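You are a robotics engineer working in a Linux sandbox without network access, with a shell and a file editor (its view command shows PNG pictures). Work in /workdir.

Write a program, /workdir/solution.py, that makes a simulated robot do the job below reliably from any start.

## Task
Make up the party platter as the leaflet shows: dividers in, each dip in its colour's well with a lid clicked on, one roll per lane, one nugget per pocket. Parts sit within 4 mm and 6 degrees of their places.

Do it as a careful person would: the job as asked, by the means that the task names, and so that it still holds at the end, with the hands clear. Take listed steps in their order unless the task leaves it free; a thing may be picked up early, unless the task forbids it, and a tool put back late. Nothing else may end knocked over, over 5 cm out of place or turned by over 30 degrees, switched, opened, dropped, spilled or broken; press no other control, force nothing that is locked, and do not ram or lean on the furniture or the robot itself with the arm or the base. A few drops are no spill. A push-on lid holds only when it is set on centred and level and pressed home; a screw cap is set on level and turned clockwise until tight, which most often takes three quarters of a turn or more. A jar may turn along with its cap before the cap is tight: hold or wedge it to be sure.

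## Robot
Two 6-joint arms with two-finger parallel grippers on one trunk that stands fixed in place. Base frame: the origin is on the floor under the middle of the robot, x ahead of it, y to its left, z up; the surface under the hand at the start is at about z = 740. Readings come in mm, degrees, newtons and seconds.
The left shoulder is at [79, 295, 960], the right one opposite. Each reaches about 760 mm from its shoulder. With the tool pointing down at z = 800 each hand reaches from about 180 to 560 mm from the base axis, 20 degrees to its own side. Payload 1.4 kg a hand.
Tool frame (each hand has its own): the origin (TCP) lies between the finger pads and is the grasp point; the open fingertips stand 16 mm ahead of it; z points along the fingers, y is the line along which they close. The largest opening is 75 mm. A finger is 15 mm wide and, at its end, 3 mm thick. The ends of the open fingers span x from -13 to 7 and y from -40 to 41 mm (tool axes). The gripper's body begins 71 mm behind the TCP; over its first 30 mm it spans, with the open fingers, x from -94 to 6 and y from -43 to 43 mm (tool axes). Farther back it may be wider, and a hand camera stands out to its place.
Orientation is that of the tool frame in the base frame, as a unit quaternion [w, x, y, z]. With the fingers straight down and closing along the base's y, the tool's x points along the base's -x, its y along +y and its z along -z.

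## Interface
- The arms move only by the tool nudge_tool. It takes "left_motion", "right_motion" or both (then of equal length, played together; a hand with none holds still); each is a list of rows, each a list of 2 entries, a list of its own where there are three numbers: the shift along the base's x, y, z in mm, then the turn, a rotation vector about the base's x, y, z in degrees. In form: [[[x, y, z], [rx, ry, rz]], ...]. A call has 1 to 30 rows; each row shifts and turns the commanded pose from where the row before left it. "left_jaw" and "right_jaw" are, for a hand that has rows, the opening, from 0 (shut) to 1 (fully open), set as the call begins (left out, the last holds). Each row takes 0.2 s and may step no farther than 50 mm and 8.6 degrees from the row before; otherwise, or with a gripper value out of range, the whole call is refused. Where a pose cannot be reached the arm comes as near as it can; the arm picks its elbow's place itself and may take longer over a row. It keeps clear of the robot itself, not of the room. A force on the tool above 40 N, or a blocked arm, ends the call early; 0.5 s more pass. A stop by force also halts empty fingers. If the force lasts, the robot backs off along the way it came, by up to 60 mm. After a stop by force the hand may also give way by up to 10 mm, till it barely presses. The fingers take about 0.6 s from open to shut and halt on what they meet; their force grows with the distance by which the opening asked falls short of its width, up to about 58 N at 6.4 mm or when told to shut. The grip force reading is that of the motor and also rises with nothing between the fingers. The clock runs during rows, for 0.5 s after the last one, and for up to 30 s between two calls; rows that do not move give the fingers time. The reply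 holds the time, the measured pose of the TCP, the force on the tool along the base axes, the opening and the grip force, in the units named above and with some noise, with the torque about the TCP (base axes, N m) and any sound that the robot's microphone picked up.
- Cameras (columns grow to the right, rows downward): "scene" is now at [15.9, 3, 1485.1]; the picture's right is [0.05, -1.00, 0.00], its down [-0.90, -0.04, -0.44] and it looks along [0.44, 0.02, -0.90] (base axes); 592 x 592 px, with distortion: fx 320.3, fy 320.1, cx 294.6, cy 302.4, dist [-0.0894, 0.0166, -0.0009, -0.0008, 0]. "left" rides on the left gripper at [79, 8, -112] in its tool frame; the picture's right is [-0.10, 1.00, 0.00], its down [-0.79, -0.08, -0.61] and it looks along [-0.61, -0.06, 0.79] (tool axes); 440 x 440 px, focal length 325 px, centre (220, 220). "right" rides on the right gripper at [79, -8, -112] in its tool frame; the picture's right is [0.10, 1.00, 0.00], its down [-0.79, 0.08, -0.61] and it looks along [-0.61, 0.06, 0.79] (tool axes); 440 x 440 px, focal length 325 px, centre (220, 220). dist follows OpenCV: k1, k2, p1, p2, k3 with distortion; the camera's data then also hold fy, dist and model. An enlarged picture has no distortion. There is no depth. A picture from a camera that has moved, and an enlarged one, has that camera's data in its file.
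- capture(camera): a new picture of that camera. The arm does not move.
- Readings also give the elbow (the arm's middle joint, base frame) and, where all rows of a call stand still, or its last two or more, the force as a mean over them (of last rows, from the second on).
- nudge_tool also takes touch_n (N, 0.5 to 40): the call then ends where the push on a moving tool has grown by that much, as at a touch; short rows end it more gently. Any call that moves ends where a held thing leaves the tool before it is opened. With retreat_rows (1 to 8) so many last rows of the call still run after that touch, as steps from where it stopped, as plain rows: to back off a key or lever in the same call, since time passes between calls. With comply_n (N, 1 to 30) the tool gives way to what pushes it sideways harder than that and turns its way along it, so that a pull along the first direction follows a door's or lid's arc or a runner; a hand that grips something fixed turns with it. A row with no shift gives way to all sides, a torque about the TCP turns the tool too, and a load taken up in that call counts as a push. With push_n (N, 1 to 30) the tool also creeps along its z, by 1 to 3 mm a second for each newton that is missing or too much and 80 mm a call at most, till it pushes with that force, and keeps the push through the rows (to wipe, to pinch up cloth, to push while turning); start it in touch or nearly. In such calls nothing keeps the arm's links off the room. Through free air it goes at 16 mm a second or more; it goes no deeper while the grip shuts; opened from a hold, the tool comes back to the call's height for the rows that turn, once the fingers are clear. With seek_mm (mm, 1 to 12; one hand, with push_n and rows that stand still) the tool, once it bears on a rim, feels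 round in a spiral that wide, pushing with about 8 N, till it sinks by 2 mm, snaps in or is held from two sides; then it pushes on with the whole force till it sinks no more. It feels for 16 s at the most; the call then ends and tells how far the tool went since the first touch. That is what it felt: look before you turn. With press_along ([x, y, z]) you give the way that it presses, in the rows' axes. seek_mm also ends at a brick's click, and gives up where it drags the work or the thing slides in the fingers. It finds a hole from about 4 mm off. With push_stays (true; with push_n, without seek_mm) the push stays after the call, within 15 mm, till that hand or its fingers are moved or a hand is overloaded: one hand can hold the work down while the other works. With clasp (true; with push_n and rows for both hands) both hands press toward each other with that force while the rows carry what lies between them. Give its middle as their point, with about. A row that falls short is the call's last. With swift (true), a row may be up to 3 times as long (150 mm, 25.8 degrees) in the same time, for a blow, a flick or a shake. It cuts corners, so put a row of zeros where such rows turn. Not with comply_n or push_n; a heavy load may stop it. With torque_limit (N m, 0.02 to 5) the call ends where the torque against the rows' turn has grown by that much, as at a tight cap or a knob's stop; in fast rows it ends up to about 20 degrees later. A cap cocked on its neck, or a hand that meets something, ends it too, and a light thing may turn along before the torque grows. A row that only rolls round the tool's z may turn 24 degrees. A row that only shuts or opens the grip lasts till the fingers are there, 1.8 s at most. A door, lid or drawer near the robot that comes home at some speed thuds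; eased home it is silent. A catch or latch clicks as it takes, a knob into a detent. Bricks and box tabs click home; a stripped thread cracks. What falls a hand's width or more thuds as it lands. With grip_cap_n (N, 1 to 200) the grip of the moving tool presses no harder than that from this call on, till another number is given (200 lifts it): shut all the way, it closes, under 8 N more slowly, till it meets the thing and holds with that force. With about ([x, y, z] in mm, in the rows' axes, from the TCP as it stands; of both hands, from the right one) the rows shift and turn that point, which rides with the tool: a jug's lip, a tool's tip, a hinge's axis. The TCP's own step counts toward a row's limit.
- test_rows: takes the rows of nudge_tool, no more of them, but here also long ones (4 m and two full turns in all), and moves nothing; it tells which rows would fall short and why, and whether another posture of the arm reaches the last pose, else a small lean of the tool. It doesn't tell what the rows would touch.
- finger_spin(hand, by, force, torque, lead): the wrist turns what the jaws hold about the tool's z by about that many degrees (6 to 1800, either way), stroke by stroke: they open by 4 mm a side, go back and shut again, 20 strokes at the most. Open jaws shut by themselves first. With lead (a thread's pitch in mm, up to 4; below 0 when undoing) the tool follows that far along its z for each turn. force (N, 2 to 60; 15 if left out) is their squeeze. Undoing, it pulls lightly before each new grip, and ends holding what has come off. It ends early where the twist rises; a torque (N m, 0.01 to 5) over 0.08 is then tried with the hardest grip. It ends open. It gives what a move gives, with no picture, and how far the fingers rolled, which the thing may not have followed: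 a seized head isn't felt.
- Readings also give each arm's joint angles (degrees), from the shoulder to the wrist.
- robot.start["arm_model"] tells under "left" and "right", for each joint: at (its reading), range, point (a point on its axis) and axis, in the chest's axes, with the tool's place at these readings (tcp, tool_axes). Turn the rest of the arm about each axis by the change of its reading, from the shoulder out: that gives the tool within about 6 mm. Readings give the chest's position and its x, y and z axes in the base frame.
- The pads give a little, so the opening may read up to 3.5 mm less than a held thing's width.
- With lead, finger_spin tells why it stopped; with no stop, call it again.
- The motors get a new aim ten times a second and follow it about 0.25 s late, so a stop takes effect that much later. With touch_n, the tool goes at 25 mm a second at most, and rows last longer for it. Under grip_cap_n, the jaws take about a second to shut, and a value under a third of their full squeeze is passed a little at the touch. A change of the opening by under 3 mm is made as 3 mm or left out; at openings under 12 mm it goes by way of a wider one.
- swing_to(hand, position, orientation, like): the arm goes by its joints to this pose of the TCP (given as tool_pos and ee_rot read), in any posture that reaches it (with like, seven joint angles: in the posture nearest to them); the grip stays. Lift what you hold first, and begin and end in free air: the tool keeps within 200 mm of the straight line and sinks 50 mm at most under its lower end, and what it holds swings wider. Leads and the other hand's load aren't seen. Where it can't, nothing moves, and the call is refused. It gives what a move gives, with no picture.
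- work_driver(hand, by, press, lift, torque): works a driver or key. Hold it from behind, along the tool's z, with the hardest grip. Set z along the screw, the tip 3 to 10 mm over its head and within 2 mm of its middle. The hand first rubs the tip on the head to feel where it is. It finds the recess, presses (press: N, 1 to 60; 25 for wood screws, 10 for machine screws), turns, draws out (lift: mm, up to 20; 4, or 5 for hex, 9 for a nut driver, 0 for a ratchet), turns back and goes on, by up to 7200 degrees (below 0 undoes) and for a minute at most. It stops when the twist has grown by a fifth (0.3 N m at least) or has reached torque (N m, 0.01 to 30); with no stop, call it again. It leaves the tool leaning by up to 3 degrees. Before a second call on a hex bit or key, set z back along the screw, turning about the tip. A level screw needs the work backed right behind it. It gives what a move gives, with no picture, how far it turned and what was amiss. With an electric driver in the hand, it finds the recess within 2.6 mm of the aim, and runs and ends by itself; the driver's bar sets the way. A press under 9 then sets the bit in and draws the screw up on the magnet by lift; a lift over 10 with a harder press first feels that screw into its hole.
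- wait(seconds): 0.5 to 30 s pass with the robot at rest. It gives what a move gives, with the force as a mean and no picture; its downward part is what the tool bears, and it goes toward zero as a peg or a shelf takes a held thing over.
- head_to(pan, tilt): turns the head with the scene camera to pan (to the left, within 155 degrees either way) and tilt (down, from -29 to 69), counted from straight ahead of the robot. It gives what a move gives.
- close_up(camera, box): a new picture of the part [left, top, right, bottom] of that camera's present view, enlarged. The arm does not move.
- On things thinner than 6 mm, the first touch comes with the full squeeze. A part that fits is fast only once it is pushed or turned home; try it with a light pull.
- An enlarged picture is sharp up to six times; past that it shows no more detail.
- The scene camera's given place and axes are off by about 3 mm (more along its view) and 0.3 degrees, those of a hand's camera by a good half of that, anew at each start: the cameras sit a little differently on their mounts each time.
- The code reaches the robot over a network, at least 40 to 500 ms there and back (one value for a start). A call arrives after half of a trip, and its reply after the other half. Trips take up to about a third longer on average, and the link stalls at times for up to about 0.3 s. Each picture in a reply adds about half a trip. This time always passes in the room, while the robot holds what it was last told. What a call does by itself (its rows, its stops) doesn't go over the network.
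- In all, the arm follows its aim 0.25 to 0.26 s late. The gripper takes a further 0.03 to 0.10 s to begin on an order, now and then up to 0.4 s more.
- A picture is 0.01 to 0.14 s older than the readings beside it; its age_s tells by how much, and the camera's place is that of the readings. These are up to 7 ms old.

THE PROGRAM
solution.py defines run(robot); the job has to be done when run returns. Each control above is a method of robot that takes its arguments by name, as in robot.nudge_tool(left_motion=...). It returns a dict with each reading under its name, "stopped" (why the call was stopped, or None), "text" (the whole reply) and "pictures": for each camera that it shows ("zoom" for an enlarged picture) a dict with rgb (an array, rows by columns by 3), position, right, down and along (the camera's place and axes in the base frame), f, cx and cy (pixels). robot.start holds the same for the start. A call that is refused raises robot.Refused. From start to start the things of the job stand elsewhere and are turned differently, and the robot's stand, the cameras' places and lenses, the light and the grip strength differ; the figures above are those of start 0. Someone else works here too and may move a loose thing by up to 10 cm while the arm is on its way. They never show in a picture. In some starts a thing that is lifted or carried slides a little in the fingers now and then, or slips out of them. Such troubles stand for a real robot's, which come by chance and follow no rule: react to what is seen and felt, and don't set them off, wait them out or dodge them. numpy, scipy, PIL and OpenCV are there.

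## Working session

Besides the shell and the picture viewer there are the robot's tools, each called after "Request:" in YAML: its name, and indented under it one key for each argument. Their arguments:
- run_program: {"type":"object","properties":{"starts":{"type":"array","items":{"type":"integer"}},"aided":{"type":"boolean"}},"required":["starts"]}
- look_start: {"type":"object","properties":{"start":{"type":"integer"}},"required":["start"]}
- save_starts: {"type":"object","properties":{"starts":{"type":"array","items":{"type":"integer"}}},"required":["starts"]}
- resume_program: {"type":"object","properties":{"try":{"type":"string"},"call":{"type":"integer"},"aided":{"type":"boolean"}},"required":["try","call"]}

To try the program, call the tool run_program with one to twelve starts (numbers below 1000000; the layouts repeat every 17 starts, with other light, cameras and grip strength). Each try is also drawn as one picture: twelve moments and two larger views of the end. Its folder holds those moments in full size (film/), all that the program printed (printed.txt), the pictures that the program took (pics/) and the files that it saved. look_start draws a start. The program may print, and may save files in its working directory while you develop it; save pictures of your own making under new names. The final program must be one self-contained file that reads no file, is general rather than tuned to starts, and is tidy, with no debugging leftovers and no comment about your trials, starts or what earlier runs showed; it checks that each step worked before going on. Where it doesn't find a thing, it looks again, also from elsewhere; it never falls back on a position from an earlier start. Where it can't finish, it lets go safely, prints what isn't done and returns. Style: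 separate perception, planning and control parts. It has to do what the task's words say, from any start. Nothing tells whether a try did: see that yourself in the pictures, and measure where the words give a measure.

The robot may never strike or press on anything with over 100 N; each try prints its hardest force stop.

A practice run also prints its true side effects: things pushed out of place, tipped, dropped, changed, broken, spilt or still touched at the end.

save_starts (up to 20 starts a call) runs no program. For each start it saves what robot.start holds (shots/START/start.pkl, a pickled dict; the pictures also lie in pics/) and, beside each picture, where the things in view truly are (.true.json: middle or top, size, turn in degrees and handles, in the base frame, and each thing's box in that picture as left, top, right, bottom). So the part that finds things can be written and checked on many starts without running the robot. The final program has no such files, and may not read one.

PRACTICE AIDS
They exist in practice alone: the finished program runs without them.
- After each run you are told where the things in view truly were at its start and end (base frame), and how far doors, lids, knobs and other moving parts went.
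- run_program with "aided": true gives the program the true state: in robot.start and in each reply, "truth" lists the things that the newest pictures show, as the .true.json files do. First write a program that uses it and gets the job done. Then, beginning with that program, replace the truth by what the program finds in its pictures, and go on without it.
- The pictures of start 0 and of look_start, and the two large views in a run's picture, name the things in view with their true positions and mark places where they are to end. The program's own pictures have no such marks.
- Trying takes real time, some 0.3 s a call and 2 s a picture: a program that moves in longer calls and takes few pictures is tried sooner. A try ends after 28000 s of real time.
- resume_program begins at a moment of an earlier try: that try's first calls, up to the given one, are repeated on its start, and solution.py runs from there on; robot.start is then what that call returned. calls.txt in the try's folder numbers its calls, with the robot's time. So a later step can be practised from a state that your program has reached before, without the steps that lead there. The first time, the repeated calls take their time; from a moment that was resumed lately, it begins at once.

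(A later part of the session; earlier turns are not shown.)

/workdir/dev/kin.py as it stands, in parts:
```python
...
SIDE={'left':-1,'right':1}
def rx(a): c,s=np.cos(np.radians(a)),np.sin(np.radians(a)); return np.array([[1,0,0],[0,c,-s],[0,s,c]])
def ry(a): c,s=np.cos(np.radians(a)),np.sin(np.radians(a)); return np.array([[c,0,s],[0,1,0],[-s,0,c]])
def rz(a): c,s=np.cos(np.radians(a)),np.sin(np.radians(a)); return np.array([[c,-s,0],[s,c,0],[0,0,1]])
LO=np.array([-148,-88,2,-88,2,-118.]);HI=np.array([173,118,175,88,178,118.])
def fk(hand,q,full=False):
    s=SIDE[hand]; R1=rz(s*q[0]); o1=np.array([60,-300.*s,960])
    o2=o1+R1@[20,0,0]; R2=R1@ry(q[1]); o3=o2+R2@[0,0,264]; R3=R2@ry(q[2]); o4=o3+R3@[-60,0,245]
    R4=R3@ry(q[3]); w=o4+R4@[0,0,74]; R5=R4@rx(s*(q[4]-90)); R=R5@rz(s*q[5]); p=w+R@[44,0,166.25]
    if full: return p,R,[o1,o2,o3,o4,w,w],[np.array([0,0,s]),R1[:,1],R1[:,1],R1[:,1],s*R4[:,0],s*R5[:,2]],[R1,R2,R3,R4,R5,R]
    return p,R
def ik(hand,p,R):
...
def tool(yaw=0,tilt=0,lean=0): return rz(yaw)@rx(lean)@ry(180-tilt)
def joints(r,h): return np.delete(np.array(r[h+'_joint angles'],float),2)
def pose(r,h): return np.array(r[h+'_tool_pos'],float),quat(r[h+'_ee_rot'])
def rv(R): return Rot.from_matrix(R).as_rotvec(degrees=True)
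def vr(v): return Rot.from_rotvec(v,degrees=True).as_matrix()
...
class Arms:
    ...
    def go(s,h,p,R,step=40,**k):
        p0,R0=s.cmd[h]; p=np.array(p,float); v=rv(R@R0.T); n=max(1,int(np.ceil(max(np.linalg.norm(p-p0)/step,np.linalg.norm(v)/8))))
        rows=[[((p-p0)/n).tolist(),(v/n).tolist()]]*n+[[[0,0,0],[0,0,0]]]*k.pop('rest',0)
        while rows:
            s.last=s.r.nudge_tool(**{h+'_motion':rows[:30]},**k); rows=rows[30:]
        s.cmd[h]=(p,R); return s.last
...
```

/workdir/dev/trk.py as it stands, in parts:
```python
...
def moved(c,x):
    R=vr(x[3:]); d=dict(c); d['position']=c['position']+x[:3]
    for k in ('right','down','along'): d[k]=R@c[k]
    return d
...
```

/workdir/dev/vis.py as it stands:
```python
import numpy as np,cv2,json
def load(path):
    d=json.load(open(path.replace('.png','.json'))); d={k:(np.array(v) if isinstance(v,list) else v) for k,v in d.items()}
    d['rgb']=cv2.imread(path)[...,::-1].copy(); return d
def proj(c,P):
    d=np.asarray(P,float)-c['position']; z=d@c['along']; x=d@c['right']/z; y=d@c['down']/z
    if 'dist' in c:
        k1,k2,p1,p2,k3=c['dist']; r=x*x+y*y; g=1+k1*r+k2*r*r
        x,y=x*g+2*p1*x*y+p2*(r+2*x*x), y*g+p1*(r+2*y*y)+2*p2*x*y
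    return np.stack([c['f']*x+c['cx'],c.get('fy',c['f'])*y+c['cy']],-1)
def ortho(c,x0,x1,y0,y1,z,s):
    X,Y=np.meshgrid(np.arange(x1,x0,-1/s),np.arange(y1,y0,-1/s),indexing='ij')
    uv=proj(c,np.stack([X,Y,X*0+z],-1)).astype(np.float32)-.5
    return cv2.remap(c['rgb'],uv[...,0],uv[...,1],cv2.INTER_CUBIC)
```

View /workdir/tmp/a.png

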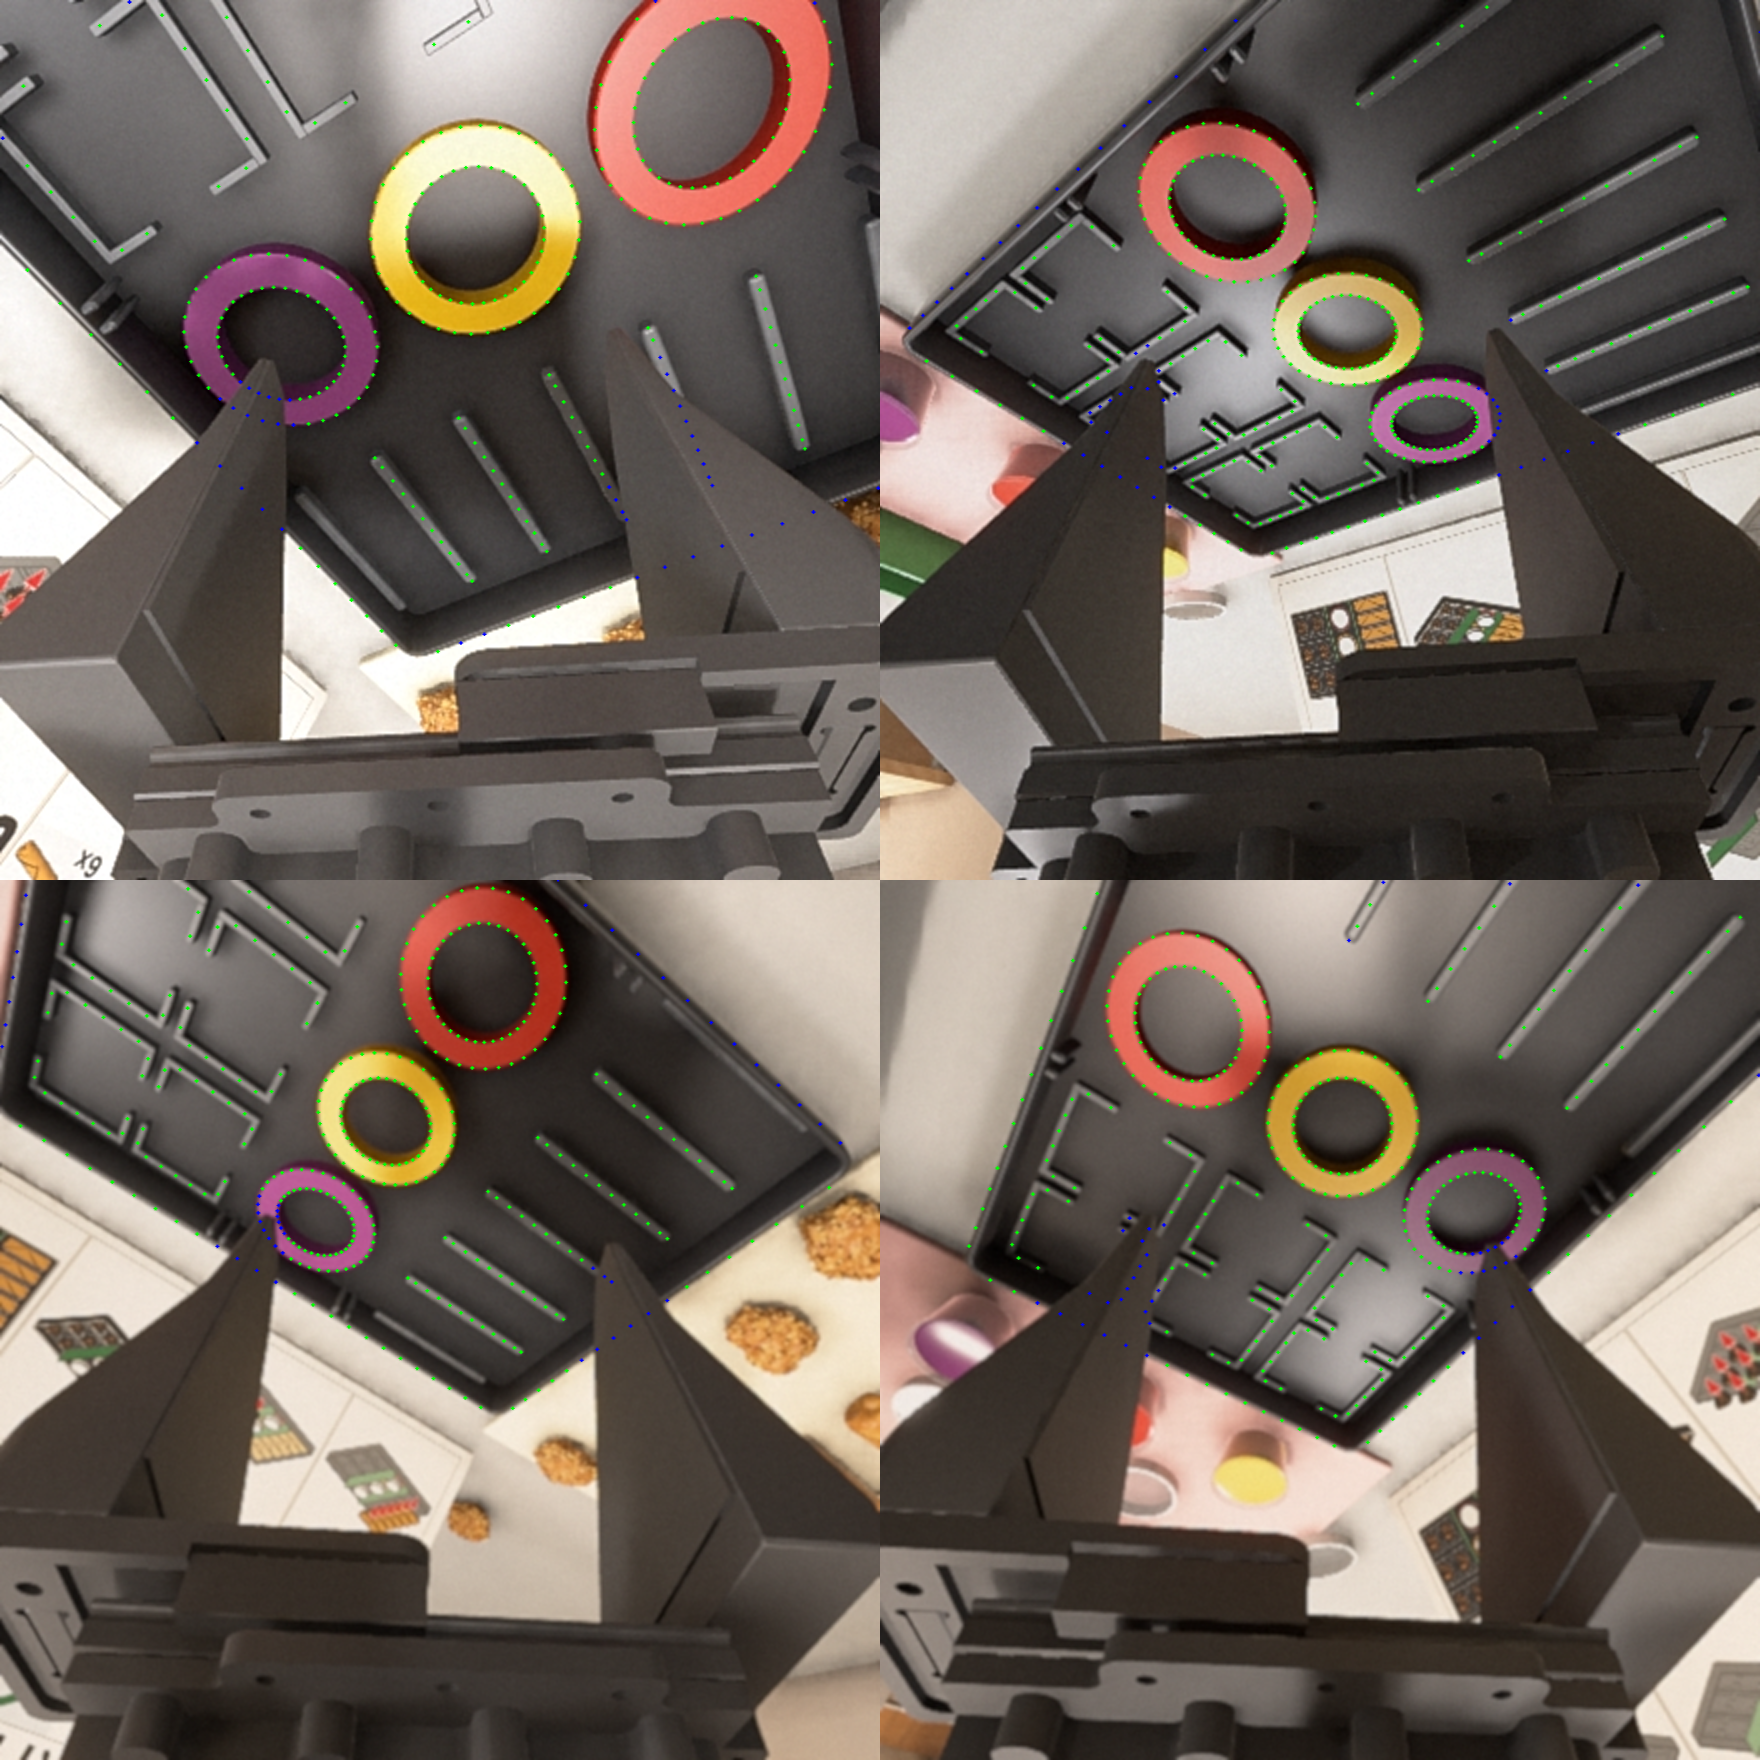

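```bash
cd /workdir; cat > dev/a3.py <<'E'
import sys; sys.path.insert(0,'dev')
from trk import *
import pickle
np.set_printoptions(precision=2,suppress=True,linewidth=200,floatmode='fixed',sign=' ')
S,g=pickle.load(open('tmp/S.pkl','rb'))
def camR(c): 
    return Rot.from_matrix(np.c_[c['right'],c['down'],c['along']]).as_matrix()
def torque(h,q):
    p,R,O,A,Rs=fk(h,q,True)
    ms=[(1.5,O[1]+Rs[1]@[0,0,132]),(1.0,O[2]+Rs[2]@[-50,0,122]),(.45,O[3]+Rs[3]@[0,0,55]),(.4,O[4]+Rs[4]@[0,0,20]),(.7,O[4]+R@[5,0,75])]
    return np.array([sum(m*9.81*np.cross((c-O[j])/1000,[0,0,-1])@A[j] for k,(m,c) in enumerate(ms) if k+1>=j) for j in range(6)])
for h in SIDE:
    D=[s for s in S if s[0]==h]
    Q=[];M=[];T=[]
    for _,c,last,x in D:
        p,R=pose(last,h); q=(ik(h,p,R)+joints(last,h))/2; Q.append(q); M.append((R.T@(c['position']-p),R.T@camR(c))); t=moved(c,x); T.append((t['position']+[0,0,-3],camR(t)))
    Q=np.array(Q); mp=np.mean([m[0] for m in M],0); mR=Rot.from_matrix([m[1] for m in M]).mean().as_matrix(); print(h,mp,np.std([m[0] for m in M],0),mR.T.round(4).tolist())
    TQ=np.array([torque(h,q) for q in Q]); dQ=np.sign(np.diff(Q,axis=0,prepend=Q[:1]))
    def res(v,mode):
        out=[]
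        for q,tq,dq,(tp,tR) in zip(Q,TQ,dQ,T):
            d=v[:6]+v[12:18]*tq*('c' in mode)+v[18:24]*dq*('b' in mode)+v[24:30]*np.tanh(tq/.05)*('g' in mode)+v[34:40]*(q-Q.mean(0))/100*('s' in mode)
            p,R=fk(h,q+d); cp=p+R@(mp+v[6:9]); cR=R@vr(v[9:12])@mR
            Rp=rz(v[33]); tp2=Rp@(tp-[350,-16,740])+[350,-16,740]+v[30:33]
            out.append(np.r_[cp-tp2,rv(cR@(Rp@tR).T)*4])
        return np.array(out)
    sig=np.r_[[3]*6,[2]*3,[.3]*3,[1]*6,[.5]*6,[.5]*6,.5,.5,2,.3,[2]*6]
    for mode in ['','c','b','g','s','cb','cg','cbg','cbgs']:
        v=least_squares(lambda v:np.r_[res(v,mode).ravel()/.4,v/sig],np.zeros(40)).x; r=res(v,mode); r[:,3:]/=4
        print('%5s'%mode,r.std(0),'off',v[:6],'mount',v[6:12],'pl',v[30:34])
        if mode in('cbg','cbgs'): print('    c',v[12:18],'b',v[18:24],'g',v[24:30],'s',v[34:40])
    print(TQ.min(0),TQ.max(0))
E
python3 dev/a3.py
```

```text
left [  79.33    7.90 -112.85] [ 0.33  0.44  0.13] [[-0.0973, 0.9953, -0.0009], [-0.7872, -0.0775, -0.6118], [-0.609, -0.0588, 0.791]]
      [ 0.70  0.68  0.92  0.17  0.12  0.17] off [-0.75  0.25  0.70  0.21 -0.47  0.26] mount [-2.52 -0.46  0.98  0.06 -0.04  0.01] pl [-0.46  0.33  0.48  0.31]
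    c [ 0.58  0.67  0.81  0.10  0.11  0.17] off [-0.75  0.04 -2.97  0.41 -0.48  0.22] mount [-2.56 -0.35  2.55  0.06 -0.07  0.01] pl [ 0.01 -0.17 -0.25  0.28]
    b [ 0.62  0.53  0.82  0.14  0.10  0.11] off [-0.75  0.45  0.25  0.43 -0.46  0.28] mount [-2.53 -0.47  0.43  0.07 -0.04  0.01] pl [ 0.16 -0.36  1.59  0.32]
    g [ 0.61  0.65  0.85  0.12  0.10  0.17] off [-0.76  0.24  0.50  0.34 -0.48  0.25] mount [-2.50 -0.41  1.84  0.06 -0.06  0.01] pl [-0.38  0.24  0.45  0.30]
    s [ 0.68  0.69  0.86  0.13  0.11  0.17] off [-0.75  0.24  0.32  0.62 -0.47  0.23] mount [-2.52 -0.43  0.90  0.07 -0.06  0.01] pl [-0.31  0.17  2.29  0.29]
   cb [ 0.52  0.53  0.75  0.10  0.10  0.11] off [-0.75  0.19 -2.90  0.50 -0.47  0.25] mount [-2.57 -0.39  1.50  0.06 -0.06  0.01] pl [ 0.39 -0.59  0.82  0.30]
   cg [ 0.58  0.66  0.79  0.10  0.10  0.17] off [-0.75  0.08 -2.32  0.36 -0.48  0.24] mount [-2.55 -0.37  2.52  0.06 -0.07  0.01] pl [-0.05 -0.11 -0.39  0.29]
  cbg [ 0.51  0.50  0.72  0.10  0.09  0.11] off [-0.75  0.23 -2.30  0.48 -0.47  0.27] mount [-2.57 -0.40  1.42  0.07 -0.06  0.01] pl [ 0.33 -0.53  0.78  0.31]
    c [ 0.00  0.03  0.49 -0.12 -0.91  0.00] b [-0.11 -0.01  0.07 -0.02 -0.02  0.01] g [ 0.00  0.01 -0.06  0.13  0.11  0.01] s [ 0.00  0.00  0.00  0.00  0.00  0.00]
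 cbgs [ 0.45  0.51  0.63  0.10  0.10  0.10] off [-0.75 -0.73 -0.60  0.21 -0.51  0.30] mount [-2.50 -0.46  1.80  0.05 -0.02  0.01] pl [-0.34  0.18  0.19  0.34]
    c [ 0.00  0.11  0.23  0.51  0.58  0.01] b [-0.14  0.01  0.10 -0.01 -0.04  0.02] g [ 0.00 -0.02 -0.02  0.11  0.15  0.04] s [ 0.74 -1.33 -0.53  0.38  1.96  0.01]
[ 0.00  5.24  4.84 -0.23 -0.15 -0.01] [  0.00  11.09   5.49   0.65   0.22   0.00]
right [  78.79   -7.83 -112.46] [ 0.26  0.26  0.19] [[0.0979, 0.9952, -0.0008], [-0.7872, 0.077, -0.6119], [-0.6089, 0.0605, 0.791]]
      [ 0.71  0.48  0.70  0.11  0.15  0.17] off [-0.16  0.07  0.42 -0.71 -1.17 -2.96] mount [-0.25 -0.26 -0.80 -0.07  0.09 -0.02] pl [ 0.67  0.49  2.42  0.31]
    c [ 0.70  0.45  0.62  0.10  0.10  0.17] off [-0.16 -0.42 -1.00 -0.67 -1.18 -2.96] mount [-0.28 -0.25  0.30 -0.05  0.07 -0.02] pl [ 0.61  0.42  1.85  0.32]
    b [ 0.62  0.45  0.67  0.09  0.13  0.15] off [-0.17  0.09  0.10 -0.42 -1.17 -3.02] mount [-0.19 -0.26 -1.40 -0.09  0.07 -0.02] pl [ 0.87  0.65  4.26  0.36]
    g [ 0.69  0.45  0.66  0.10  0.10  0.17] off [-0.16  0.05  0.26 -0.58 -1.17 -2.92] mount [-0.23 -0.23  0.09 -0.07  0.08 -0.02] pl [ 0.74  0.57  2.31  0.28]
    s [ 0.70  0.47  0.62  0.10  0.15  0.16] off [-0.15 -0.09  0.25 -0.39 -1.19 -2.98] mount [-0.34 -0.25 -0.74 -0.05  0.06 -0.02] pl [ 0.53  0.33  4.11  0.34]
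   cb [ 0.62  0.45  0.61  0.09  0.09  0.16] off [-0.17 -0.28 -1.73 -0.52 -1.18 -3.02] mount [-0.21 -0.26 -0.43 -0.08  0.07 -0.02] pl [ 0.94  0.72  2.89  0.36]
   cg [ 0.68  0.46  0.62  0.10  0.09  0.17] off [-0.16 -0.41 -1.05 -0.64 -1.18 -2.96] mount [-0.26 -0.23  0.43 -0.06  0.08 -0.02] pl [ 0.63  0.44  1.80  0.32]
  cbg [ 0.60  0.44  0.62  0.09  0.08  0.16] off [-0.17 -0.27 -1.61 -0.53 -1.18 -3.01] mount [-0.21 -0.25 -0.42 -0.08  0.08 -0.02] pl [ 0.93  0.72  2.82  0.36]
    c [-0.00  0.04  0.36  0.04 -0.38  0.00] b [-0.07  0.01  0.01 -0.03 -0.00 -0.00] g [-0.00 -0.01 -0.04  0.10  0.06  0.02] s [ 0.00  0.00  0.00  0.00  0.00  0.00]
 cbgs [ 0.50  0.42  0.58  0.09  0.08  0.16] off [-0.17 -0.76 -1.26 -0.47 -1.19 -3.02] mount [-0.17 -0.21  0.76 -0.06  0.08 -0.02] pl [ 0.43  0.22  2.44  0.37]
    c [ 0.00  0.07  0.32  0.26 -0.36  0.08] b [-0.09  0.02  0.08  0.02 -0.00 -0.04] g [-0.00 -0.02 -0.03  0.09  0.06  0.42] s [ 1.03 -0.52 -0.75 -0.53 -0.01  0.10]
[ 0.00  5.89  4.56 -0.23 -0.21 -0.01] [  0.00  10.96   5.51   0.42   0.19   0.01]
```

```bash
cd /workdir
cat > dev/e3.py <<'E'
import re,pickle
def run(robot):
    A=Arms(robot); out=open('out.txt','w'); rng=np.random.default_rng(0)
    park={'left':[300,480,1000],'right':[300,-480,1000]}
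    for h in SIDE: A.go(h,park[h],tool())
    h='right'
    def path(qs):
        rows=[]; p0,R0=A.cmd[h]
        for q in qs:
            p,R=fk(h,q); rows.append([(p-p0).tolist(),rv(R@R0.T).tolist()]); p0,R0=p,R
        A.cmd[h]=(p0,R0); A.last=robot.nudge_tool(right_motion=rows)
    meas=lambda:(ik(h,*pose(A.last,h))+joints(A.last,h))/2
    D=np.array([.25,.5,.55,.45,.4,.35]); res={}
    for i in range(10):
        p=np.array([rng.uniform(290,420),rng.uniform(-250,-20),830]); R=tool(rng.uniform(-20,90),rng.uniform(0,15)); qt=ik(h,p,R)
        def rec(m): res.setdefault(m,[]).append(np.r_[pose(A.last,h)[0]-p,meas()-qt])
        def down(): A.go(h,p+[0,0,40],R); A.go(h,p,R,step=10)
        down(); rec('plain')
        for k in range(4):
            A.go(h,A.cmd[h][0]+p-pose(A.last,h)[0],R); rec(f'int{k}')
        down()
        for k in range(4):
            e=qt-meas(); path([qt+D*np.clip(e/.15,-1,1)]*2); rec(f'ff{k}')
        for name,amps,rep in (('wigA',np.linspace(1.6,.3,10),2),('wigB',np.linspace(2.2,.4,14),1),('wigC',np.linspace(3,.5,24),1)):
            down(); path([qt+D*np.array([1,1,-1,1,1,1])*a*(-1)**j for j,a in enumerate(amps) for _ in range(rep)]+[qt]); rec(name)
    np.set_printoptions(precision=2,suppress=True,linewidth=200,floatmode='fixed',sign=' ')
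    for m,v in res.items(): print('%6s'%m,np.mean(v,0),np.std(v,0),file=out)
    A.go(h,[380,-240,880],tool(0,0),rest=2); T=[]
    for jaw in (1,.4):
      A.go(h,*A.cmd[h],rest=4,right_jaw=jaw)
      n=0
      while n<(110 if jaw==1 else 40):
        R=ry(rng.uniform(-25,35))@rx(rng.uniform(-20,20))@tool(rng.uniform(-110,125)); z=rng.choice([760,760,775,800,830,860,890]); y=-240
        qs=[ik(h,np.array([x,y,z]),R) for x in (380,300,220)]
        if any(q is None or (q<LO).any() or (q>HI).any() for q in qs): continue
        p0,R0=A.cmd[h]; n+=1
        o=robot.test_rows(right_motion=[[[0,0,0],rv(R@R0.T).tolist()],[[0,0,float(z-p0[2])],[0,0,0]],[[140-p0[0],0,0],[0,0,0]]])
        T.append((jaw,R,z,o['text']))
    pickle.dump(T,open('T.pkl','wb')); out.close()
E
cat dev/kin.py dev/e3.py > solution.py
```

```text
(no output)
```

Request:
run_program:
  starts: [0]

```text
start 0: the program ran to its end; ended at 345 s after 365 calls; force stops 0; side effects: none; picture: runs/005_start0/film.png
truly, at the start (base frame, mm): party platter middle [350.0, -16.0, 755.0], turned -90.0 degrees; platter divider middle [345.0, -393.0, 767.0], turned -90.0 degrees; platter divider middle [345.0, -439.0, 767.0], turned -90.0 degrees; golden spring roll middle [177.0, 400.0, 760.0], turned 90.0 degrees; golden spring roll middle [239.0, 393.0, 760.0], turned 90.0 degrees; golden spring roll middle [316.0, 351.0, 760.0], turned -89.0 degrees; golden spring roll middle [374.0, 357.0, 760.0], turned -93.0 degrees; golden spring roll middle [432.0, 351.0, 760.0], turned -88.0 degrees; golden spring roll middle [490.0, 357.0, 760.0], turned -91.0 degrees; golden nugget middle [217.0, 282.0, 759.0], turned -3.0 degrees; golden nugget middle [254.0, 195.0, 759.0],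 turned -100.0 degrees; golden nugget middle [316.0, 220.0, 759.0], turned 92.0 degrees; golden nugget middle [374.0, 228.0, 759.0], turned -87.0 degrees; golden nugget middle [626.0, 238.0, 751.0], turned -133.0 degrees; golden nugget middle [490.0, 228.0, 759.0], turned -94.0 degrees; chilli dip cup middle [335.0, -239.0, 764.0], turned -90.0 degrees
truly, at the end (base frame, mm): party platter middle [350.0, -16.0, 755.0], turned -90.0 degrees; platter divider middle [345.0, -393.0, 767.0], turned -90.0 degrees; platter divider middle [345.0, -439.0, 767.0], turned -90.0 degrees; golden spring roll middle [177.0, 400.0, 760.0], turned 90.0 degrees; golden spring roll middle [239.0, 393.0, 760.0], turned 90.0 degrees; golden spring roll middle [316.0, 351.0, 760.0], turned -89.0 degrees; golden spring roll middle [374.0, 357.0, 760.0], turned -93.0 degrees; golden spring roll middle [432.0, 351.0, 760.0], turned -88.0 degrees; golden spring roll middle [490.0, 357.0, 760.0], turned -91.0 degrees; golden nugget middle [217.0, 282.0, 759.0], turned -3.0 degrees; golden nugget middle [254.0, 195.0, 759.0], turned -100.0 degrees; golden nugget middle [316.0, 220.0, 759.0], turned 92.0 degrees; golden nugget middle [374.0, 228.0, 759.0], turned -87.0 degrees; golden nugget middle [626.0, 238.0, 751.0], turned -133.0 degrees; golden nugget middle [490.0, 228.0, 759.0], turned -94.0 degrees; chilli dip cup middle [303.0, -295.0, 764.0], turned -96.0 degrees
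```

```bash
cd /workdir; cat runs/005_start0/out.txt; python3 -c "
import pickle,re,collections
T=pickle.load(open('runs/005_start0/T.pkl','rb'))
print(collections.Counter(re.sub(r'[-\d.]+','',t[3].split(';')[0]) for t in T))"
```

```text
 plain [ 0.68  0.29  3.47 -0.08 -0.41 -0.27  0.39 -0.10  0.12] [ 1.24  0.77  0.53  0.10  0.19  0.33  0.25  0.28  0.15]
  int0 [-0.06 -0.18 -0.50 -0.06 -0.13  0.34 -0.39 -0.11  0.10] [ 0.77  0.51  1.02  0.11  0.18  0.34  0.27  0.30  0.18]
  int1 [-0.40 -0.17 -0.71 -0.05 -0.14  0.40 -0.42 -0.11  0.10] [ 0.50  0.45  0.40  0.07  0.18  0.24  0.20  0.27  0.15]
  int2 [-0.20 -0.13 -0.56 -0.05 -0.11  0.32 -0.36 -0.10  0.09] [ 0.48  0.34  0.46  0.12  0.18  0.25  0.22  0.30  0.17]
  int3 [-0.09  0.15 -0.21 -0.03 -0.06  0.15 -0.20 -0.10  0.09] [ 0.59  0.47  0.55  0.15  0.14  0.26  0.25  0.29  0.18]
   ff0 [-0.92 -0.77 -1.51 -0.06  0.07  0.27 -0.16 -0.06 -0.03] [ 1.07  0.68  1.24  0.07  0.21  0.28  0.23  0.15  0.10]
   ff1 [ 0.39  0.34  1.39  0.02 -0.02 -0.34  0.39 -0.02  0.07] [ 1.12  0.61  1.20  0.09  0.17  0.36  0.33  0.17  0.17]
   ff2 [-0.25 -0.30 -0.19 -0.06 -0.06  0.10 -0.04 -0.04  0.00] [ 0.78  0.78  0.95  0.11  0.15  0.31  0.28  0.16  0.14]
   ff3 [-0.85 -0.27 -0.02  0.02  0.03 -0.06  0.27 -0.02  0.04] [ 1.29  0.86  1.59  0.08  0.20  0.40  0.34  0.08  0.20]
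  wigA [-0.52 -0.12  0.55 -0.03 -0.07 -0.04  0.22 -0.10  0.04] [ 0.84  0.45  0.64  0.04  0.11  0.27  0.19  0.07  0.07]
  wigB [-0.22 -0.24  0.76 -0.07 -0.05 -0.14  0.29 -0.09  0.04] [ 0.44  0.29  0.42  0.04  0.12  0.20  0.18  0.10  0.07]
  wigC [-0.57 -0.02  0.46 -0.02 -0.06 -0.05  0.23 -0.15  0.06] [ 0.39  0.32  0.51  0.05  0.10  0.14  0.18  0.09  0.10]
Counter({"right hand would fall short: row  (row : the arm would meet the robot's body": 130, 'right hand would fall short: row ,  (row : joint  at its end ( is at the shoulder)': 14, 'right hand would fall short: row , ,  (row : joint  at its end ( is at the shoulder)': 3, 'every row is in reach': 2, 'right hand would fall short: row  (row : joint  at its end ( is at the shoulder)': 1})
```

```bash
cd /workdir; cat > dev/a4.py <<'E'
import sys; sys.path.insert(0,'dev')
from kin import *
import pickle,re
from scipy.optimize import least_squares
np.set_printoptions(precision=1,suppress=True,linewidth=200)
T=pickle.load(open('runs/005_start0/T.pkl','rb')); D=[]
for jaw,R,z,t in T:
    m=re.search(r"fall short: row 3 \(row 3: the arm would meet the robot's body; short by ([\d.]+) mm and 0.0",t)
    if m: D.append((jaw,R,z,140+float(m[1])))
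print(len(D))
g=np.linspace(0,1,7); U=np.array([(a,b,c) for a in g for b in g for c in np.linspace(0,1,13) if sum(v in(0,1) for v in (a,b,c))>=1])
def box(lo,hi): return np.array(lo)+U*(np.array(hi)-np.array(lo))
camR=np.array([[0.0975,.9952,0],[-.7872,.0772,-.6118],[-.609,.0597,.791]])
def pts(v,jaw):
    cam=box([-v[3],-v[3],-v[4]],[v[3],v[3],v[5]])@camR+[79,-8,-112.5]
    body=box([v[6],-v[8],v[9]],[v[7],v[8],v[10]]); w=v[11]+jaw*37.5
    fing=box([v[12],-w,v[14]],[v[13],w,v[15]])
    a=np.radians(np.arange(0,360,20)); cyl=np.array([(-44+v[16]*np.cos(b),v[16]*np.sin(b),z) for b in a for z in np.linspace(-190,-100,19)])
    return [cam,body,fing,cyl]
def pred(v,jaw,R,z,part=False):
    o=[]
    for P in pts(v,jaw):
        W=P@R.T; zz=W[:,2]+z; out=np.maximum(np.maximum(zz-v[1],v[2]-zz),0)
        o.append((v[0]-W[:,0]-out*2).max())
    return (np.argmax(o),max(o)) if part else max(o)
v0=np.array([162,895,850,15,30,3,-94,6,43,-101,-71,25,-85,5,-80,-60,30.])
v=least_squares(lambda v:np.r_[[pred(v,*d[:3])-d[3] for d in D],(v-v0)/20],v0,loss='soft_l1',diff_step=1e-2).x
print(v); r=np.array([pred(v,*d[:3])-d[3] for d in D]); print(np.percentile(r,[0,2,10,50,90,98,100]))
for d,e in zip(D,r):
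    if abs(e)>4: print(d[0],d[2],d[3],e.round(1),pred(v,*d[:3],True)[0],(d[1][:,0]*10).round(1),(d[1][:,2]*10).round(1))
print(np.bincount([pred(v,*d[:3],True)[0] for d in D]))
E
python3 dev/a4.py
```

```text
130
[ 157.1  916.3  831.1   -0.    33.6    9.2  -93.     6.1   42.3 -101.7  -70.8   23.3  -85.4   20.3  -87.7  -37.8   33.9]
[-50.9 -38.2 -11.9   0.3  32.7  70.7  72.4]
1 800 192.0 6.9 2 [-8.5 -4.9  2. ] [-1.6 -1.2 -9.8]
1 775 218.0 -9.8 2 [-0.1 -9.6  3. ] [-2.1 -2.9 -9.4]
1 860 216.0 21.5 2 [0.6 9.6 2.7] [ 1.8  2.6 -9.5]
1 860 182.0 22.1 2 [-9.3  2.5 -2.6] [ 1.8 -3.1 -9.3]
1 890 215.0 -5.9 2 [-9.  -4.3 -0.8] [ 2.2 -2.8 -9.3]
1 775 242.0 -10.1 2 [ 4.  -9.1  0.9] [-2.6 -2.1 -9.4]
1 860 206.0 7.5 2 [-8.  -5.9  1.2] [ 0.5 -2.7 -9.6]
1 890 218.0 -46.7 2 [-9.9 -1.2 -0.2] [-0.2  3.1 -9.5]
1 830 230.0 24.8 2 [ 5.6 -8.3 -0.7] [ -0.1   0.8 -10. ]
1 890 210.0 -41.7 2 [-9.9 -1.2  0.2] [-0.4  1.8 -9.8]
1 760 185.0 54.3 0 [-9.6  2.1  1.6] [-1.2  2.  -9.7]
1 860 210.0 -5.6 2 [-0.3  9.5  3.2] [-2.9  3.  -9.1]
1 890 168.0 5.2 2 [ 3.5 -8.5 -4. ] [-3.1  2.9 -9.1]
1 860 208.0 10.0 2 [-1.9 -9.6  1.9] [-0.7 -1.9 -9.8]
1 775 213.0 -4.4 2 [-4.5 -8.1  3.8] [-1.9 -3.2 -9.3]
1 760 229.0 -9.0 2 [ 2.9 -9.5 -1.2] [-3.5  0.1 -9.4]
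1 775 198.0 45.8 0 [-9.3 -3.6 -1.1] [-0.1  3.2 -9.5]
1 760 249.0 -15.6 2 [ 1.2 -9.7  2. ] [ 1.6 -1.8 -9.7]
1 760 290.0 -9.5 0 [-8.6 -4.6 -2. ] [ 3.  -1.5 -9.4]
1 800 193.0 21.4 0 [-9.3 -3.6  0.5] [-1.4  2.1 -9.7]
1 775 208.0 22.7 0 [-8.  -5.9 -1.4] [ 0.   2.2 -9.8]
1 890 193.0 34.4 2 [-6.8  7.1 -1.7] [ 3.4  1.1 -9.3]
1 775 305.0 -4.6 0 [-9.1  1.6 -3.7] [ 3.6 -0.8 -9.3]
1 760 252.0 -8.9 2 [ 1.6 -9.6 -2.3] [ 1.5  2.5 -9.6]
1 800 209.0 26.6 0 [-8.2  5.5  1.4] [ 0.7  3.4 -9.4]
1 760 242.0 -6.9 2 [-0.9 -9.5 -2.9] [ 2.3  2.6 -9.4]
1 830 185.0 -7.5 2 [-9.3  2.9  2.3] [-3.  -2.3 -9.3]
1 760 223.0 -12.9 2 [-0.1 10.   0.2] [-1.1  0.2 -9.9]
1 830 228.0 11.3 2 [-4.5  8.9  0. ] [ 2.4  1.2 -9.6]
1 830 211.0 6.6 2 [-3.5  9.2  1.9] [-0.9  1.7 -9.8]
1 830 229.0 -19.3 0 [-10.   -0.2  -0.3] [ 0.2  2.6 -9.7]
1 890 168.0 28.0 2 [-0.6  9.4  3.2] [-3.4  2.9 -8.9]
1 830 206.0 7.2 2 [-6.5 -7.3  2.3] [-0.8 -2.3 -9.7]
1 860 236.0 -50.9 2 [-9.9  0.3 -1. ] [ 1.   1.5 -9.8]
1 800 227.0 55.8 0 [-9.7 -0.8 -2.4] [ 2.2  2.1 -9.5]
1 890 182.0 46.9 2 [-1.2 -9.3 -3.5] [ 2.3  3.2 -9.2]
1 860 199.0 4.0 2 [-8.6 -5.1 -0.6] [-0.7  2.2 -9.7]
1 775 268.0 -10.1 2 [ 5.5 -8.3  1.2] [ 0.4 -1.2 -9.9]
1 860 211.0 13.2 2 [ 1.1 -9.9  0.5] [ -0.7  -0.5 -10. ]
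1 890 163.0 70.9 2 [-1.9 -9.6 -2.2] [ 3.4  1.4 -9.3]
1 860 205.0 20.0 2 [-5.6  8.2  1.2] [ 1.   2.1 -9.7]
1 830 224.0 -24.8 2 [-9.5 -3.  -0.4] [  0.6  -0.6 -10. ]
1 800 254.0 -4.8 2 [ 0.7 10.  -0.6] [ 3.3 -0.8 -9.4]
1 775 179.0 66.5 0 [-9.8  1.8  0.5] [ -0.6  -0.5 -10. ]
1 830 223.0 19.4 0 [-5.3 -7.4 -4.1] [ 2.9  3.  -9.1]
1 800 190.0 -11.4 2 [-8.6 -4.4  2.5] [-4.   2.7 -8.8]
1 760 211.0 -11.9 2 [-1.1 -9.9 -0.1] [-3.   0.5 -9.5]
1 760 258.0 -10.6 2 [ 5.4 -8.1 -2.5] [-1.2  2.2 -9.7]
1 775 229.0 -9.9 2 [-1.7  9.8  0.6] [ -0.2   0.6 -10. ]
1 860 211.0 19.4 2 [ 0.2 -9.8  2.2] [ 1.4 -2.1 -9.7]
1 890 167.0 15.7 2 [ 1.9 -9.8 -0.2] [-1.5 -0.1 -9.9]
1 760 208.0 -6.3 2 [-3.8  9.3 -0. ] [-2.9 -1.2 -9.5]
1 890 221.0 24.4 2 [2.4 9.7 0.6] [ 2.3  0.1 -9.7]
1 760 242.0 -7.5 2 [-1.7 -9.3 -3.1] [ 2.5  2.6 -9.3]
1 800 264.0 -8.2 2 [2.8 9.5 1. ] [ 2.   0.4 -9.8]
1 830 236.0 25.6 0 [-8.7 -4.2 -2.5] [ 3.5 -1.8 -9.2]
1 760 255.0 -12.3 2 [ 3.  -9.  -3.1] [ 0.2  3.4 -9.4]
1 760 220.0 -11.7 2 [-1.8  9.7  1.7] [-1.8  1.4 -9.7]
1 760 255.0 -10.8 2 [ 2.2 -9.7 -1.2] [ 1.1  1.5 -9.8]
1 775 267.0 -4.9 0 [-8.5 -4.5 -2.7] [ 1.8  2.2 -9.6]
1 760 254.0 -13.0 2 [ 5.1 -8.5  1. ] [-1.7 -2.1 -9.6]
1 860 184.0 35.1 0 [-9.   3.  -3.1] [ 3.2 -0.3 -9.5]
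1 860 253.0 -33.7 0 [-9.3 -2.1 -3.1] [ 3.4 -1.  -9.3]
1 860 211.0 26.1 2 [-0.5 -9.6 -2.6] [ 2.6  2.4 -9.4]
1 890 173.0 32.5 2 [-9.   2.9 -3.4] [ 3.4 -0.5 -9.4]
1 775 219.0 23.2 0 [-6.9  7.   1.8] [ 0.9  3.4 -9.4]
1 860 219.0 46.6 2 [ 4.3 -9.   0.5] [ 2.5  0.6 -9.7]
1 830 188.0 -4.8 2 [-9.  -4.   1.5] [-2.9  3.3 -9. ]
1 890 153.0 -10.6 2 [ 0.6 -9.7 -2.4] [-4.2  1.9 -8.9]
1 890 164.0 -6.1 2 [-9.4 -2.4  2.4] [-2.2 -1.  -9.7]
1 860 206.0 9.9 2 [-3.7 -9.3 -0.7] [-1.2  1.2 -9.9]
1 760 194.0 6.9 0 [-8.  -5.6  2.1] [-2.2 -0.6 -9.7]
1 890 145.0 9.6 2 [ -0.4 -10.   -0.1] [-2.6  0.2 -9.6]
1 775 212.0 5.9 0 [-6.5  7.6  0.3] [ -0.7  -0.2 -10. ]
1 890 155.0 72.4 2 [ 1.  -9.7  2.3] [ 0.3 -2.3 -9.7]
0.4 830 189.0 -6.3 2 [-3.7  9.   2.2] [-3.8  0.7 -9.2]
0.4 860 188.0 31.7 1 [-1.4 -9.9 -0.5] [ 3.1  0.  -9.5]
0.4 860 189.0 35.0 1 [-0.5 -9.7 -2.2] [ 3.5  1.9 -9.2]
0.4 775 197.0 70.5 0 [-8.9  4.2 -1.8] [ 1.3 -1.5 -9.8]
0.4 830 182.0 -4.3 2 [-9.1  3.3  2.7] [-2.7  0.4 -9.6]
0.4 800 182.0 12.4 0 [-8.4  5.   2.2] [-2.1  0.6 -9.7]
0.4 775 185.0 29.4 0 [-8.3 -5.5  0.7] [-1.3  0.8 -9.9]
0.4 800 234.0 10.4 1 [ 2.6 -9.3 -2.6] [ 2.3  3.2 -9.2]
0.4 860 189.0 24.6 2 [ 3.6 -9.3  0.8] [-2.4 -1.7 -9.5]
0.4 830 223.0 -27.5 0 [-9.9 -1.3 -0. ] [-0.2  1.9 -9.8]
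0.4 760 219.0 -7.0 1 [-2.4  9.7  0.2] [ 1.3  0.5 -9.9]
0.4 775 230.0 9.7 3 [-3.4 -9.3 -1.1] [ 4.1 -0.5 -9.1]
0.4 830 234.0 -11.3 0 [-9.9 -0.7 -1.1] [ 1.   1.5 -9.8]
0.4 760 296.0 -6.0 0 [-9.4  1.4 -3. ] [ 2.7 -2.1 -9.4]
0.4 760 202.0 -9.3 2 [-2.7 -9.4  2.3] [-1.  -2.1 -9.7]
0.4 890 218.0 -35.7 2 [-8.6 -5.  -0.9] [ 1.1  0.1 -9.9]
0.4 760 178.0 15.9 0 [-7.4  6.7  0.7] [-3.1 -2.4 -9.2]
0.4 860 206.0 -30.0 2 [-9.8  0.8  1.8] [-1.5  2.8 -9.5]
0.4 760 229.0 -6.2 0 [-5.6  8.2 -1.2] [ 0.1 -1.3 -9.9]
0.4 830 198.0 13.3 2 [-7.1  7.   0.7] [ 1.5  2.5 -9.6]
0.4 860 185.0 27.9 2 [-5.1  8.4 -1.9] [ 2.1 -1.  -9.7]
0.4 760 185.0 7.7 0 [-7.1 -7.   0.6] [-2.   1.1 -9.7]
0.4 760 197.0 -10.1 1 [-2.5 -9.6 -1.2] [-1.7  1.6 -9.7]
0.4 800 206.0 27.3 0 [-10.   -0.7   0.3] [-0.4  1.8 -9.8]
0.4 830 197.0 10.3 2 [-6.9  7.1  1.3] [ 1.   2.7 -9.6]
0.4 760 272.0 -10.4 0 [-5.5 -7.5 -3.8] [ 4.1  1.5 -9. ]
0.4 775 191.0 71.0 0 [-9.8  1.6 -0.8] [ 0.4 -2.6 -9.6]
[33  6 89  2]
```

```bash
cd /workdir; cat > dev/a4.py <<'E'
import sys; sys.path.insert(0,'dev')
from kin import *
import pickle,re
from scipy.optimize import least_squares
np.set_printoptions(precision=1,suppress=True,linewidth=200)
T=pickle.load(open('runs/005_start0/T.pkl','rb')); D=[]
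for jaw,R,z,t in T:
    m=re.search(r"fall short: row 3 \(row 3: the arm would meet the robot's body; short by ([\d.]+) mm and 0.0",t)
    if m and z<=830: D.append((jaw,R,z,140+float(m[1])))
for yaw,x in ((0,276),(45,236),(90,205),(-90,205)): D.append((1,tool(yaw),765,x))
print(len(D))
g=np.linspace(0,1,5); U=np.array([(a,b,c) for a in g for b in g for c in np.linspace(0,1,9) if sum(v in(0,1) for v in (a,b,c))>=2])
def box(lo,hi): return np.array(lo)+U*(np.array(hi)-np.array(lo))
camR=np.array([[0.0975,.9952,0],[-.7872,.0772,-.6118],[-.609,.0597,.791]])
Rs=np.array([d[1] for d in D]); Z=np.array([d[2] for d in D]); X=np.array([d[3] for d in D]); J=np.array([d[0] for d in D])
def pts(v,jaw):
    cam=box([-v[3],-v[3],-v[4]],[v[3],v[3],v[5]])@camR+[79,-8,-112.5]
    body=box([-94,-43,-101],[6,43,-71]); w=v[6]+jaw*37.5
    fing=box([v[7],-w,v[9]],[v[8],w,v[10]])
    a=np.radians(np.arange(0,360,30)); cyl=np.array([(-44+v[11]*np.cos(b),v[11]*np.sin(b),z) for b in a for z in np.linspace(-190,-100,10)])
    return [cam,body,fing,cyl]
def pred(v):
    o=np.zeros((len(D),4))
    for jaw in (1,.4):
        m=J==jaw
        for k,P in enumerate(pts(v,jaw)):
            W=np.einsum('nij,pj->npi',Rs[m],P); zz=W[...,2]+Z[m,None]; out=np.maximum(np.maximum(zz-v[1],v[2]-zz),0)
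            o[m,k]=(v[0]-W[...,0]-out*3).max(1)
    return o
rng=np.random.default_rng(0); best=[]
for it in range(25):
    v0=np.array([165,rng.uniform(840,900),rng.uniform(790,850),15,30,3,rng.uniform(0,25),-85,5,-80,-60,30.])+rng.normal(0,3,12)
    s=least_squares(lambda v:np.r_[pred(v).max(1)-X,(v-v0)/30],v0,loss='cauchy',f_scale=3,max_nfev=60); best.append((s.cost,s.x))
best.sort(key=lambda b:b[0])
for c,v in best[:4]: print(round(c),v)
v=best[0][1]; o=pred(v); r=o.max(1)-X; print(np.percentile(r,[0,2,10,50,90,98,100]),np.bincount(o.argmax(1)))
for d,e,k in zip(D,r,o.argmax(1)):
    if abs(e)>6: print(d[0],d[2],d[3],e.round(1),k,(d[1][:,0]*10).round(1),(d[1][:,2]*10).round(1))
E
python3 dev/a4.py | head -40
```

```text
94
569 [165.3 866.8 806.4   6.5  25.9 -10.9  18.3 -94.6   8.1 -93.9 -24.1  33.5]
583 [164.4 869.3 790.9   5.9  27.4 -13.5  18.7 -94.1   7.5 -90.5 -22.4  32.5]
587 [166.1 859.5 816.4  10.2  21.   -6.5  20.2 -93.6   6.1 -88.7  -4.8  30. ]
592 [166.2 866.6 818.7   7.5  23.3 -13.   20.3 -92.2   6.3 -79.6 -22.7  30.8]
[-65.3 -54.5 -12.3   0.    6.7  29.8  46.2] [14  6 74]
1 830 230.0 34.1 2 [ 5.6 -8.3 -0.7] [ -0.1   0.8 -10. ]
1 760 214.0 12.5 2 [ 2.4 -8.6 -4.6] [-4.3  3.3 -8.4]
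1 775 198.0 29.1 0 [-9.3 -3.6 -1.1] [-0.1  3.2 -9.5]
1 830 185.0 -13.4 2 [-9.3  2.9  2.3] [-3.  -2.3 -9.3]
1 760 223.0 -6.9 2 [-0.1 10.   0.2] [-1.1  0.2 -9.9]
1 830 219.0 7.0 2 [1.1 9.5 3. ] [-1.8  3.2 -9.3]
1 830 211.0 7.1 2 [-3.5  9.2  1.9] [-0.9  1.7 -9.8]
1 830 229.0 -54.4 2 [-10.   -0.2  -0.3] [ 0.2  2.6 -9.7]
1 800 227.0 -9.6 0 [-9.7 -0.8 -2.4] [ 2.2  2.1 -9.5]
1 830 224.0 -32.7 2 [-9.5 -3.  -0.4] [  0.6  -0.6 -10. ]
1 800 190.0 -9.8 2 [-8.6 -4.4  2.5] [-4.   2.7 -8.8]
1 775 229.0 -8.1 2 [-1.7  9.8  0.6] [ -0.2   0.6 -10. ]
1 830 236.0 -24.2 2 [-8.7 -4.2 -2.5] [ 3.5 -1.8 -9.2]
1 760 255.0 -6.1 2 [ 3.  -9.  -3.1] [ 0.2  3.4 -9.4]
1 760 220.0 -6.7 2 [-1.8  9.7  1.7] [-1.8  1.4 -9.7]
1 830 188.0 -13.7 2 [-9.  -4.   1.5] [-2.9  3.3 -9. ]
1 760 251.0 -8.2 0 [-9.2 -3.8 -0.7] [  0.5   0.5 -10. ]
0.4 775 197.0 46.2 0 [-8.9  4.2 -1.8] [ 1.3 -1.5 -9.8]
0.4 830 223.0 -45.9 2 [-9.9 -1.3 -0. ] [-0.2  1.9 -9.8]
0.4 775 230.0 15.0 1 [-3.4 -9.3 -1.1] [ 4.1 -0.5 -9.1]
0.4 830 234.0 -54.8 2 [-9.9 -0.7 -1.1] [ 1.   1.5 -9.8]
0.4 800 206.0 -31.6 2 [-10.   -0.7   0.3] [-0.4  1.8 -9.8]
0.4 775 191.0 26.7 0 [-9.8  1.6 -0.8] [ 0.4 -2.6 -9.6]
1 765 276 -65.3 0 [-10.   0.  -0.] [  0.   0. -10.]
1 765 236 -25.5 2 [-7.1 -7.1 -0. ] [  0.   0. -10.]
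1 765 205 16.1 2 [ -0. -10.  -0.] [  0.   0. -10.]
1 765 205 16.1 2 [-0. 10. -0.] [  0.  -0. -10.]
```

```bash
cd /workdir; python3 - <<'E'
s=open('dev/a4.py').read()
s=s.replace("for yaw,x in ((0,276),(45,236),(90,205),(-90,205)): D.append((1,tool(yaw),765,x))\n","")
s=s.replace("o=np.zeros((len(D),4))","o=np.zeros((len(D),5))")
s=s.replace("    return o\n","    W=Rs@[79+v[14],-8,-112.5+v[15]]; dy=W[:,1]+60; o[:,4]=60+np.sqrt(np.maximum(v[12]**2-dy**2,0))-W[:,0]-3*np.maximum(v[13]-W[:,2]-Z,0)\n    return o\n")
s=s.replace("-80,-60,30.])+rng.normal(0,3,12)","-80,-60,30.,rng.uniform(60,100),rng.uniform(860,930),10,-10])+rng.normal(0,3,16)").replace("range(25)","range(30)")
open('dev/a4.py','w').write(s)
E
python3 dev/a4.py | head -30
```

```text
90
334 [165.1 867.3 805.1   6.7  26.1 -12.4  19.6 -91.8   6.9 -87.9 -24.8  28.4  78.  912.9  13.8   3.9]
335 [164.2 868.8 793.9   6.2  27.4 -13.2  18.9 -93.7   7.9 -96.4 -26.   35.4  79.2 907.2  12.7   9.8]
344 [165.9 863.1 814.8   8.5  23.1  -9.   20.8 -91.1   5.1 -83.7 -20.1  34.1  79.4 907.1  12.6   9.9]
346 [161.8 872.2 798.2  -6.2  30.7 -17.   23.4 -92.1   8.2 -84.2 -28.8  36.   77.7 915.5  14.    1.1]
[-14.8  -9.6  -5.1   0.2   5.7  29.8  46. ] [13  5 64  0  8]
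1 830 230.0 33.4 2 [ 5.6 -8.3 -0.7] [ -0.1   0.8 -10. ]
1 760 214.0 12.5 2 [ 2.4 -8.6 -4.6] [-4.3  3.3 -8.4]
1 775 198.0 28.7 0 [-9.3 -3.6 -1.1] [-0.1  3.2 -9.5]
1 830 185.0 -14.8 2 [-9.3  2.9  2.3] [-3.  -2.3 -9.3]
1 830 219.0 7.7 2 [1.1 9.5 3. ] [-1.8  3.2 -9.3]
1 830 211.0 7.6 2 [-3.5  9.2  1.9] [-0.9  1.7 -9.8]
1 800 227.0 -9.3 0 [-9.7 -0.8 -2.4] [ 2.2  2.1 -9.5]
1 800 190.0 -10.8 2 [-8.6 -4.4  2.5] [-4.   2.7 -8.8]
1 775 229.0 -7.2 2 [-1.7  9.8  0.6] [ -0.2   0.6 -10. ]
1 830 216.0 6.2 2 [ 0.4  9.8 -1.7] [-0.6 -1.7 -9.8]
1 760 251.0 -8.9 0 [-9.2 -3.8 -0.7] [  0.5   0.5 -10. ]
0.4 775 197.0 46.0 0 [-8.9  4.2 -1.8] [ 1.3 -1.5 -9.8]
0.4 830 182.0 -6.0 2 [-9.1  3.3  2.7] [-2.7  0.4 -9.6]
0.4 775 230.0 14.9 1 [-3.4 -9.3 -1.1] [ 4.1 -0.5 -9.1]
0.4 775 191.0 26.3 0 [-9.8  1.6 -0.8] [ 0.4 -2.6 -9.6]
```

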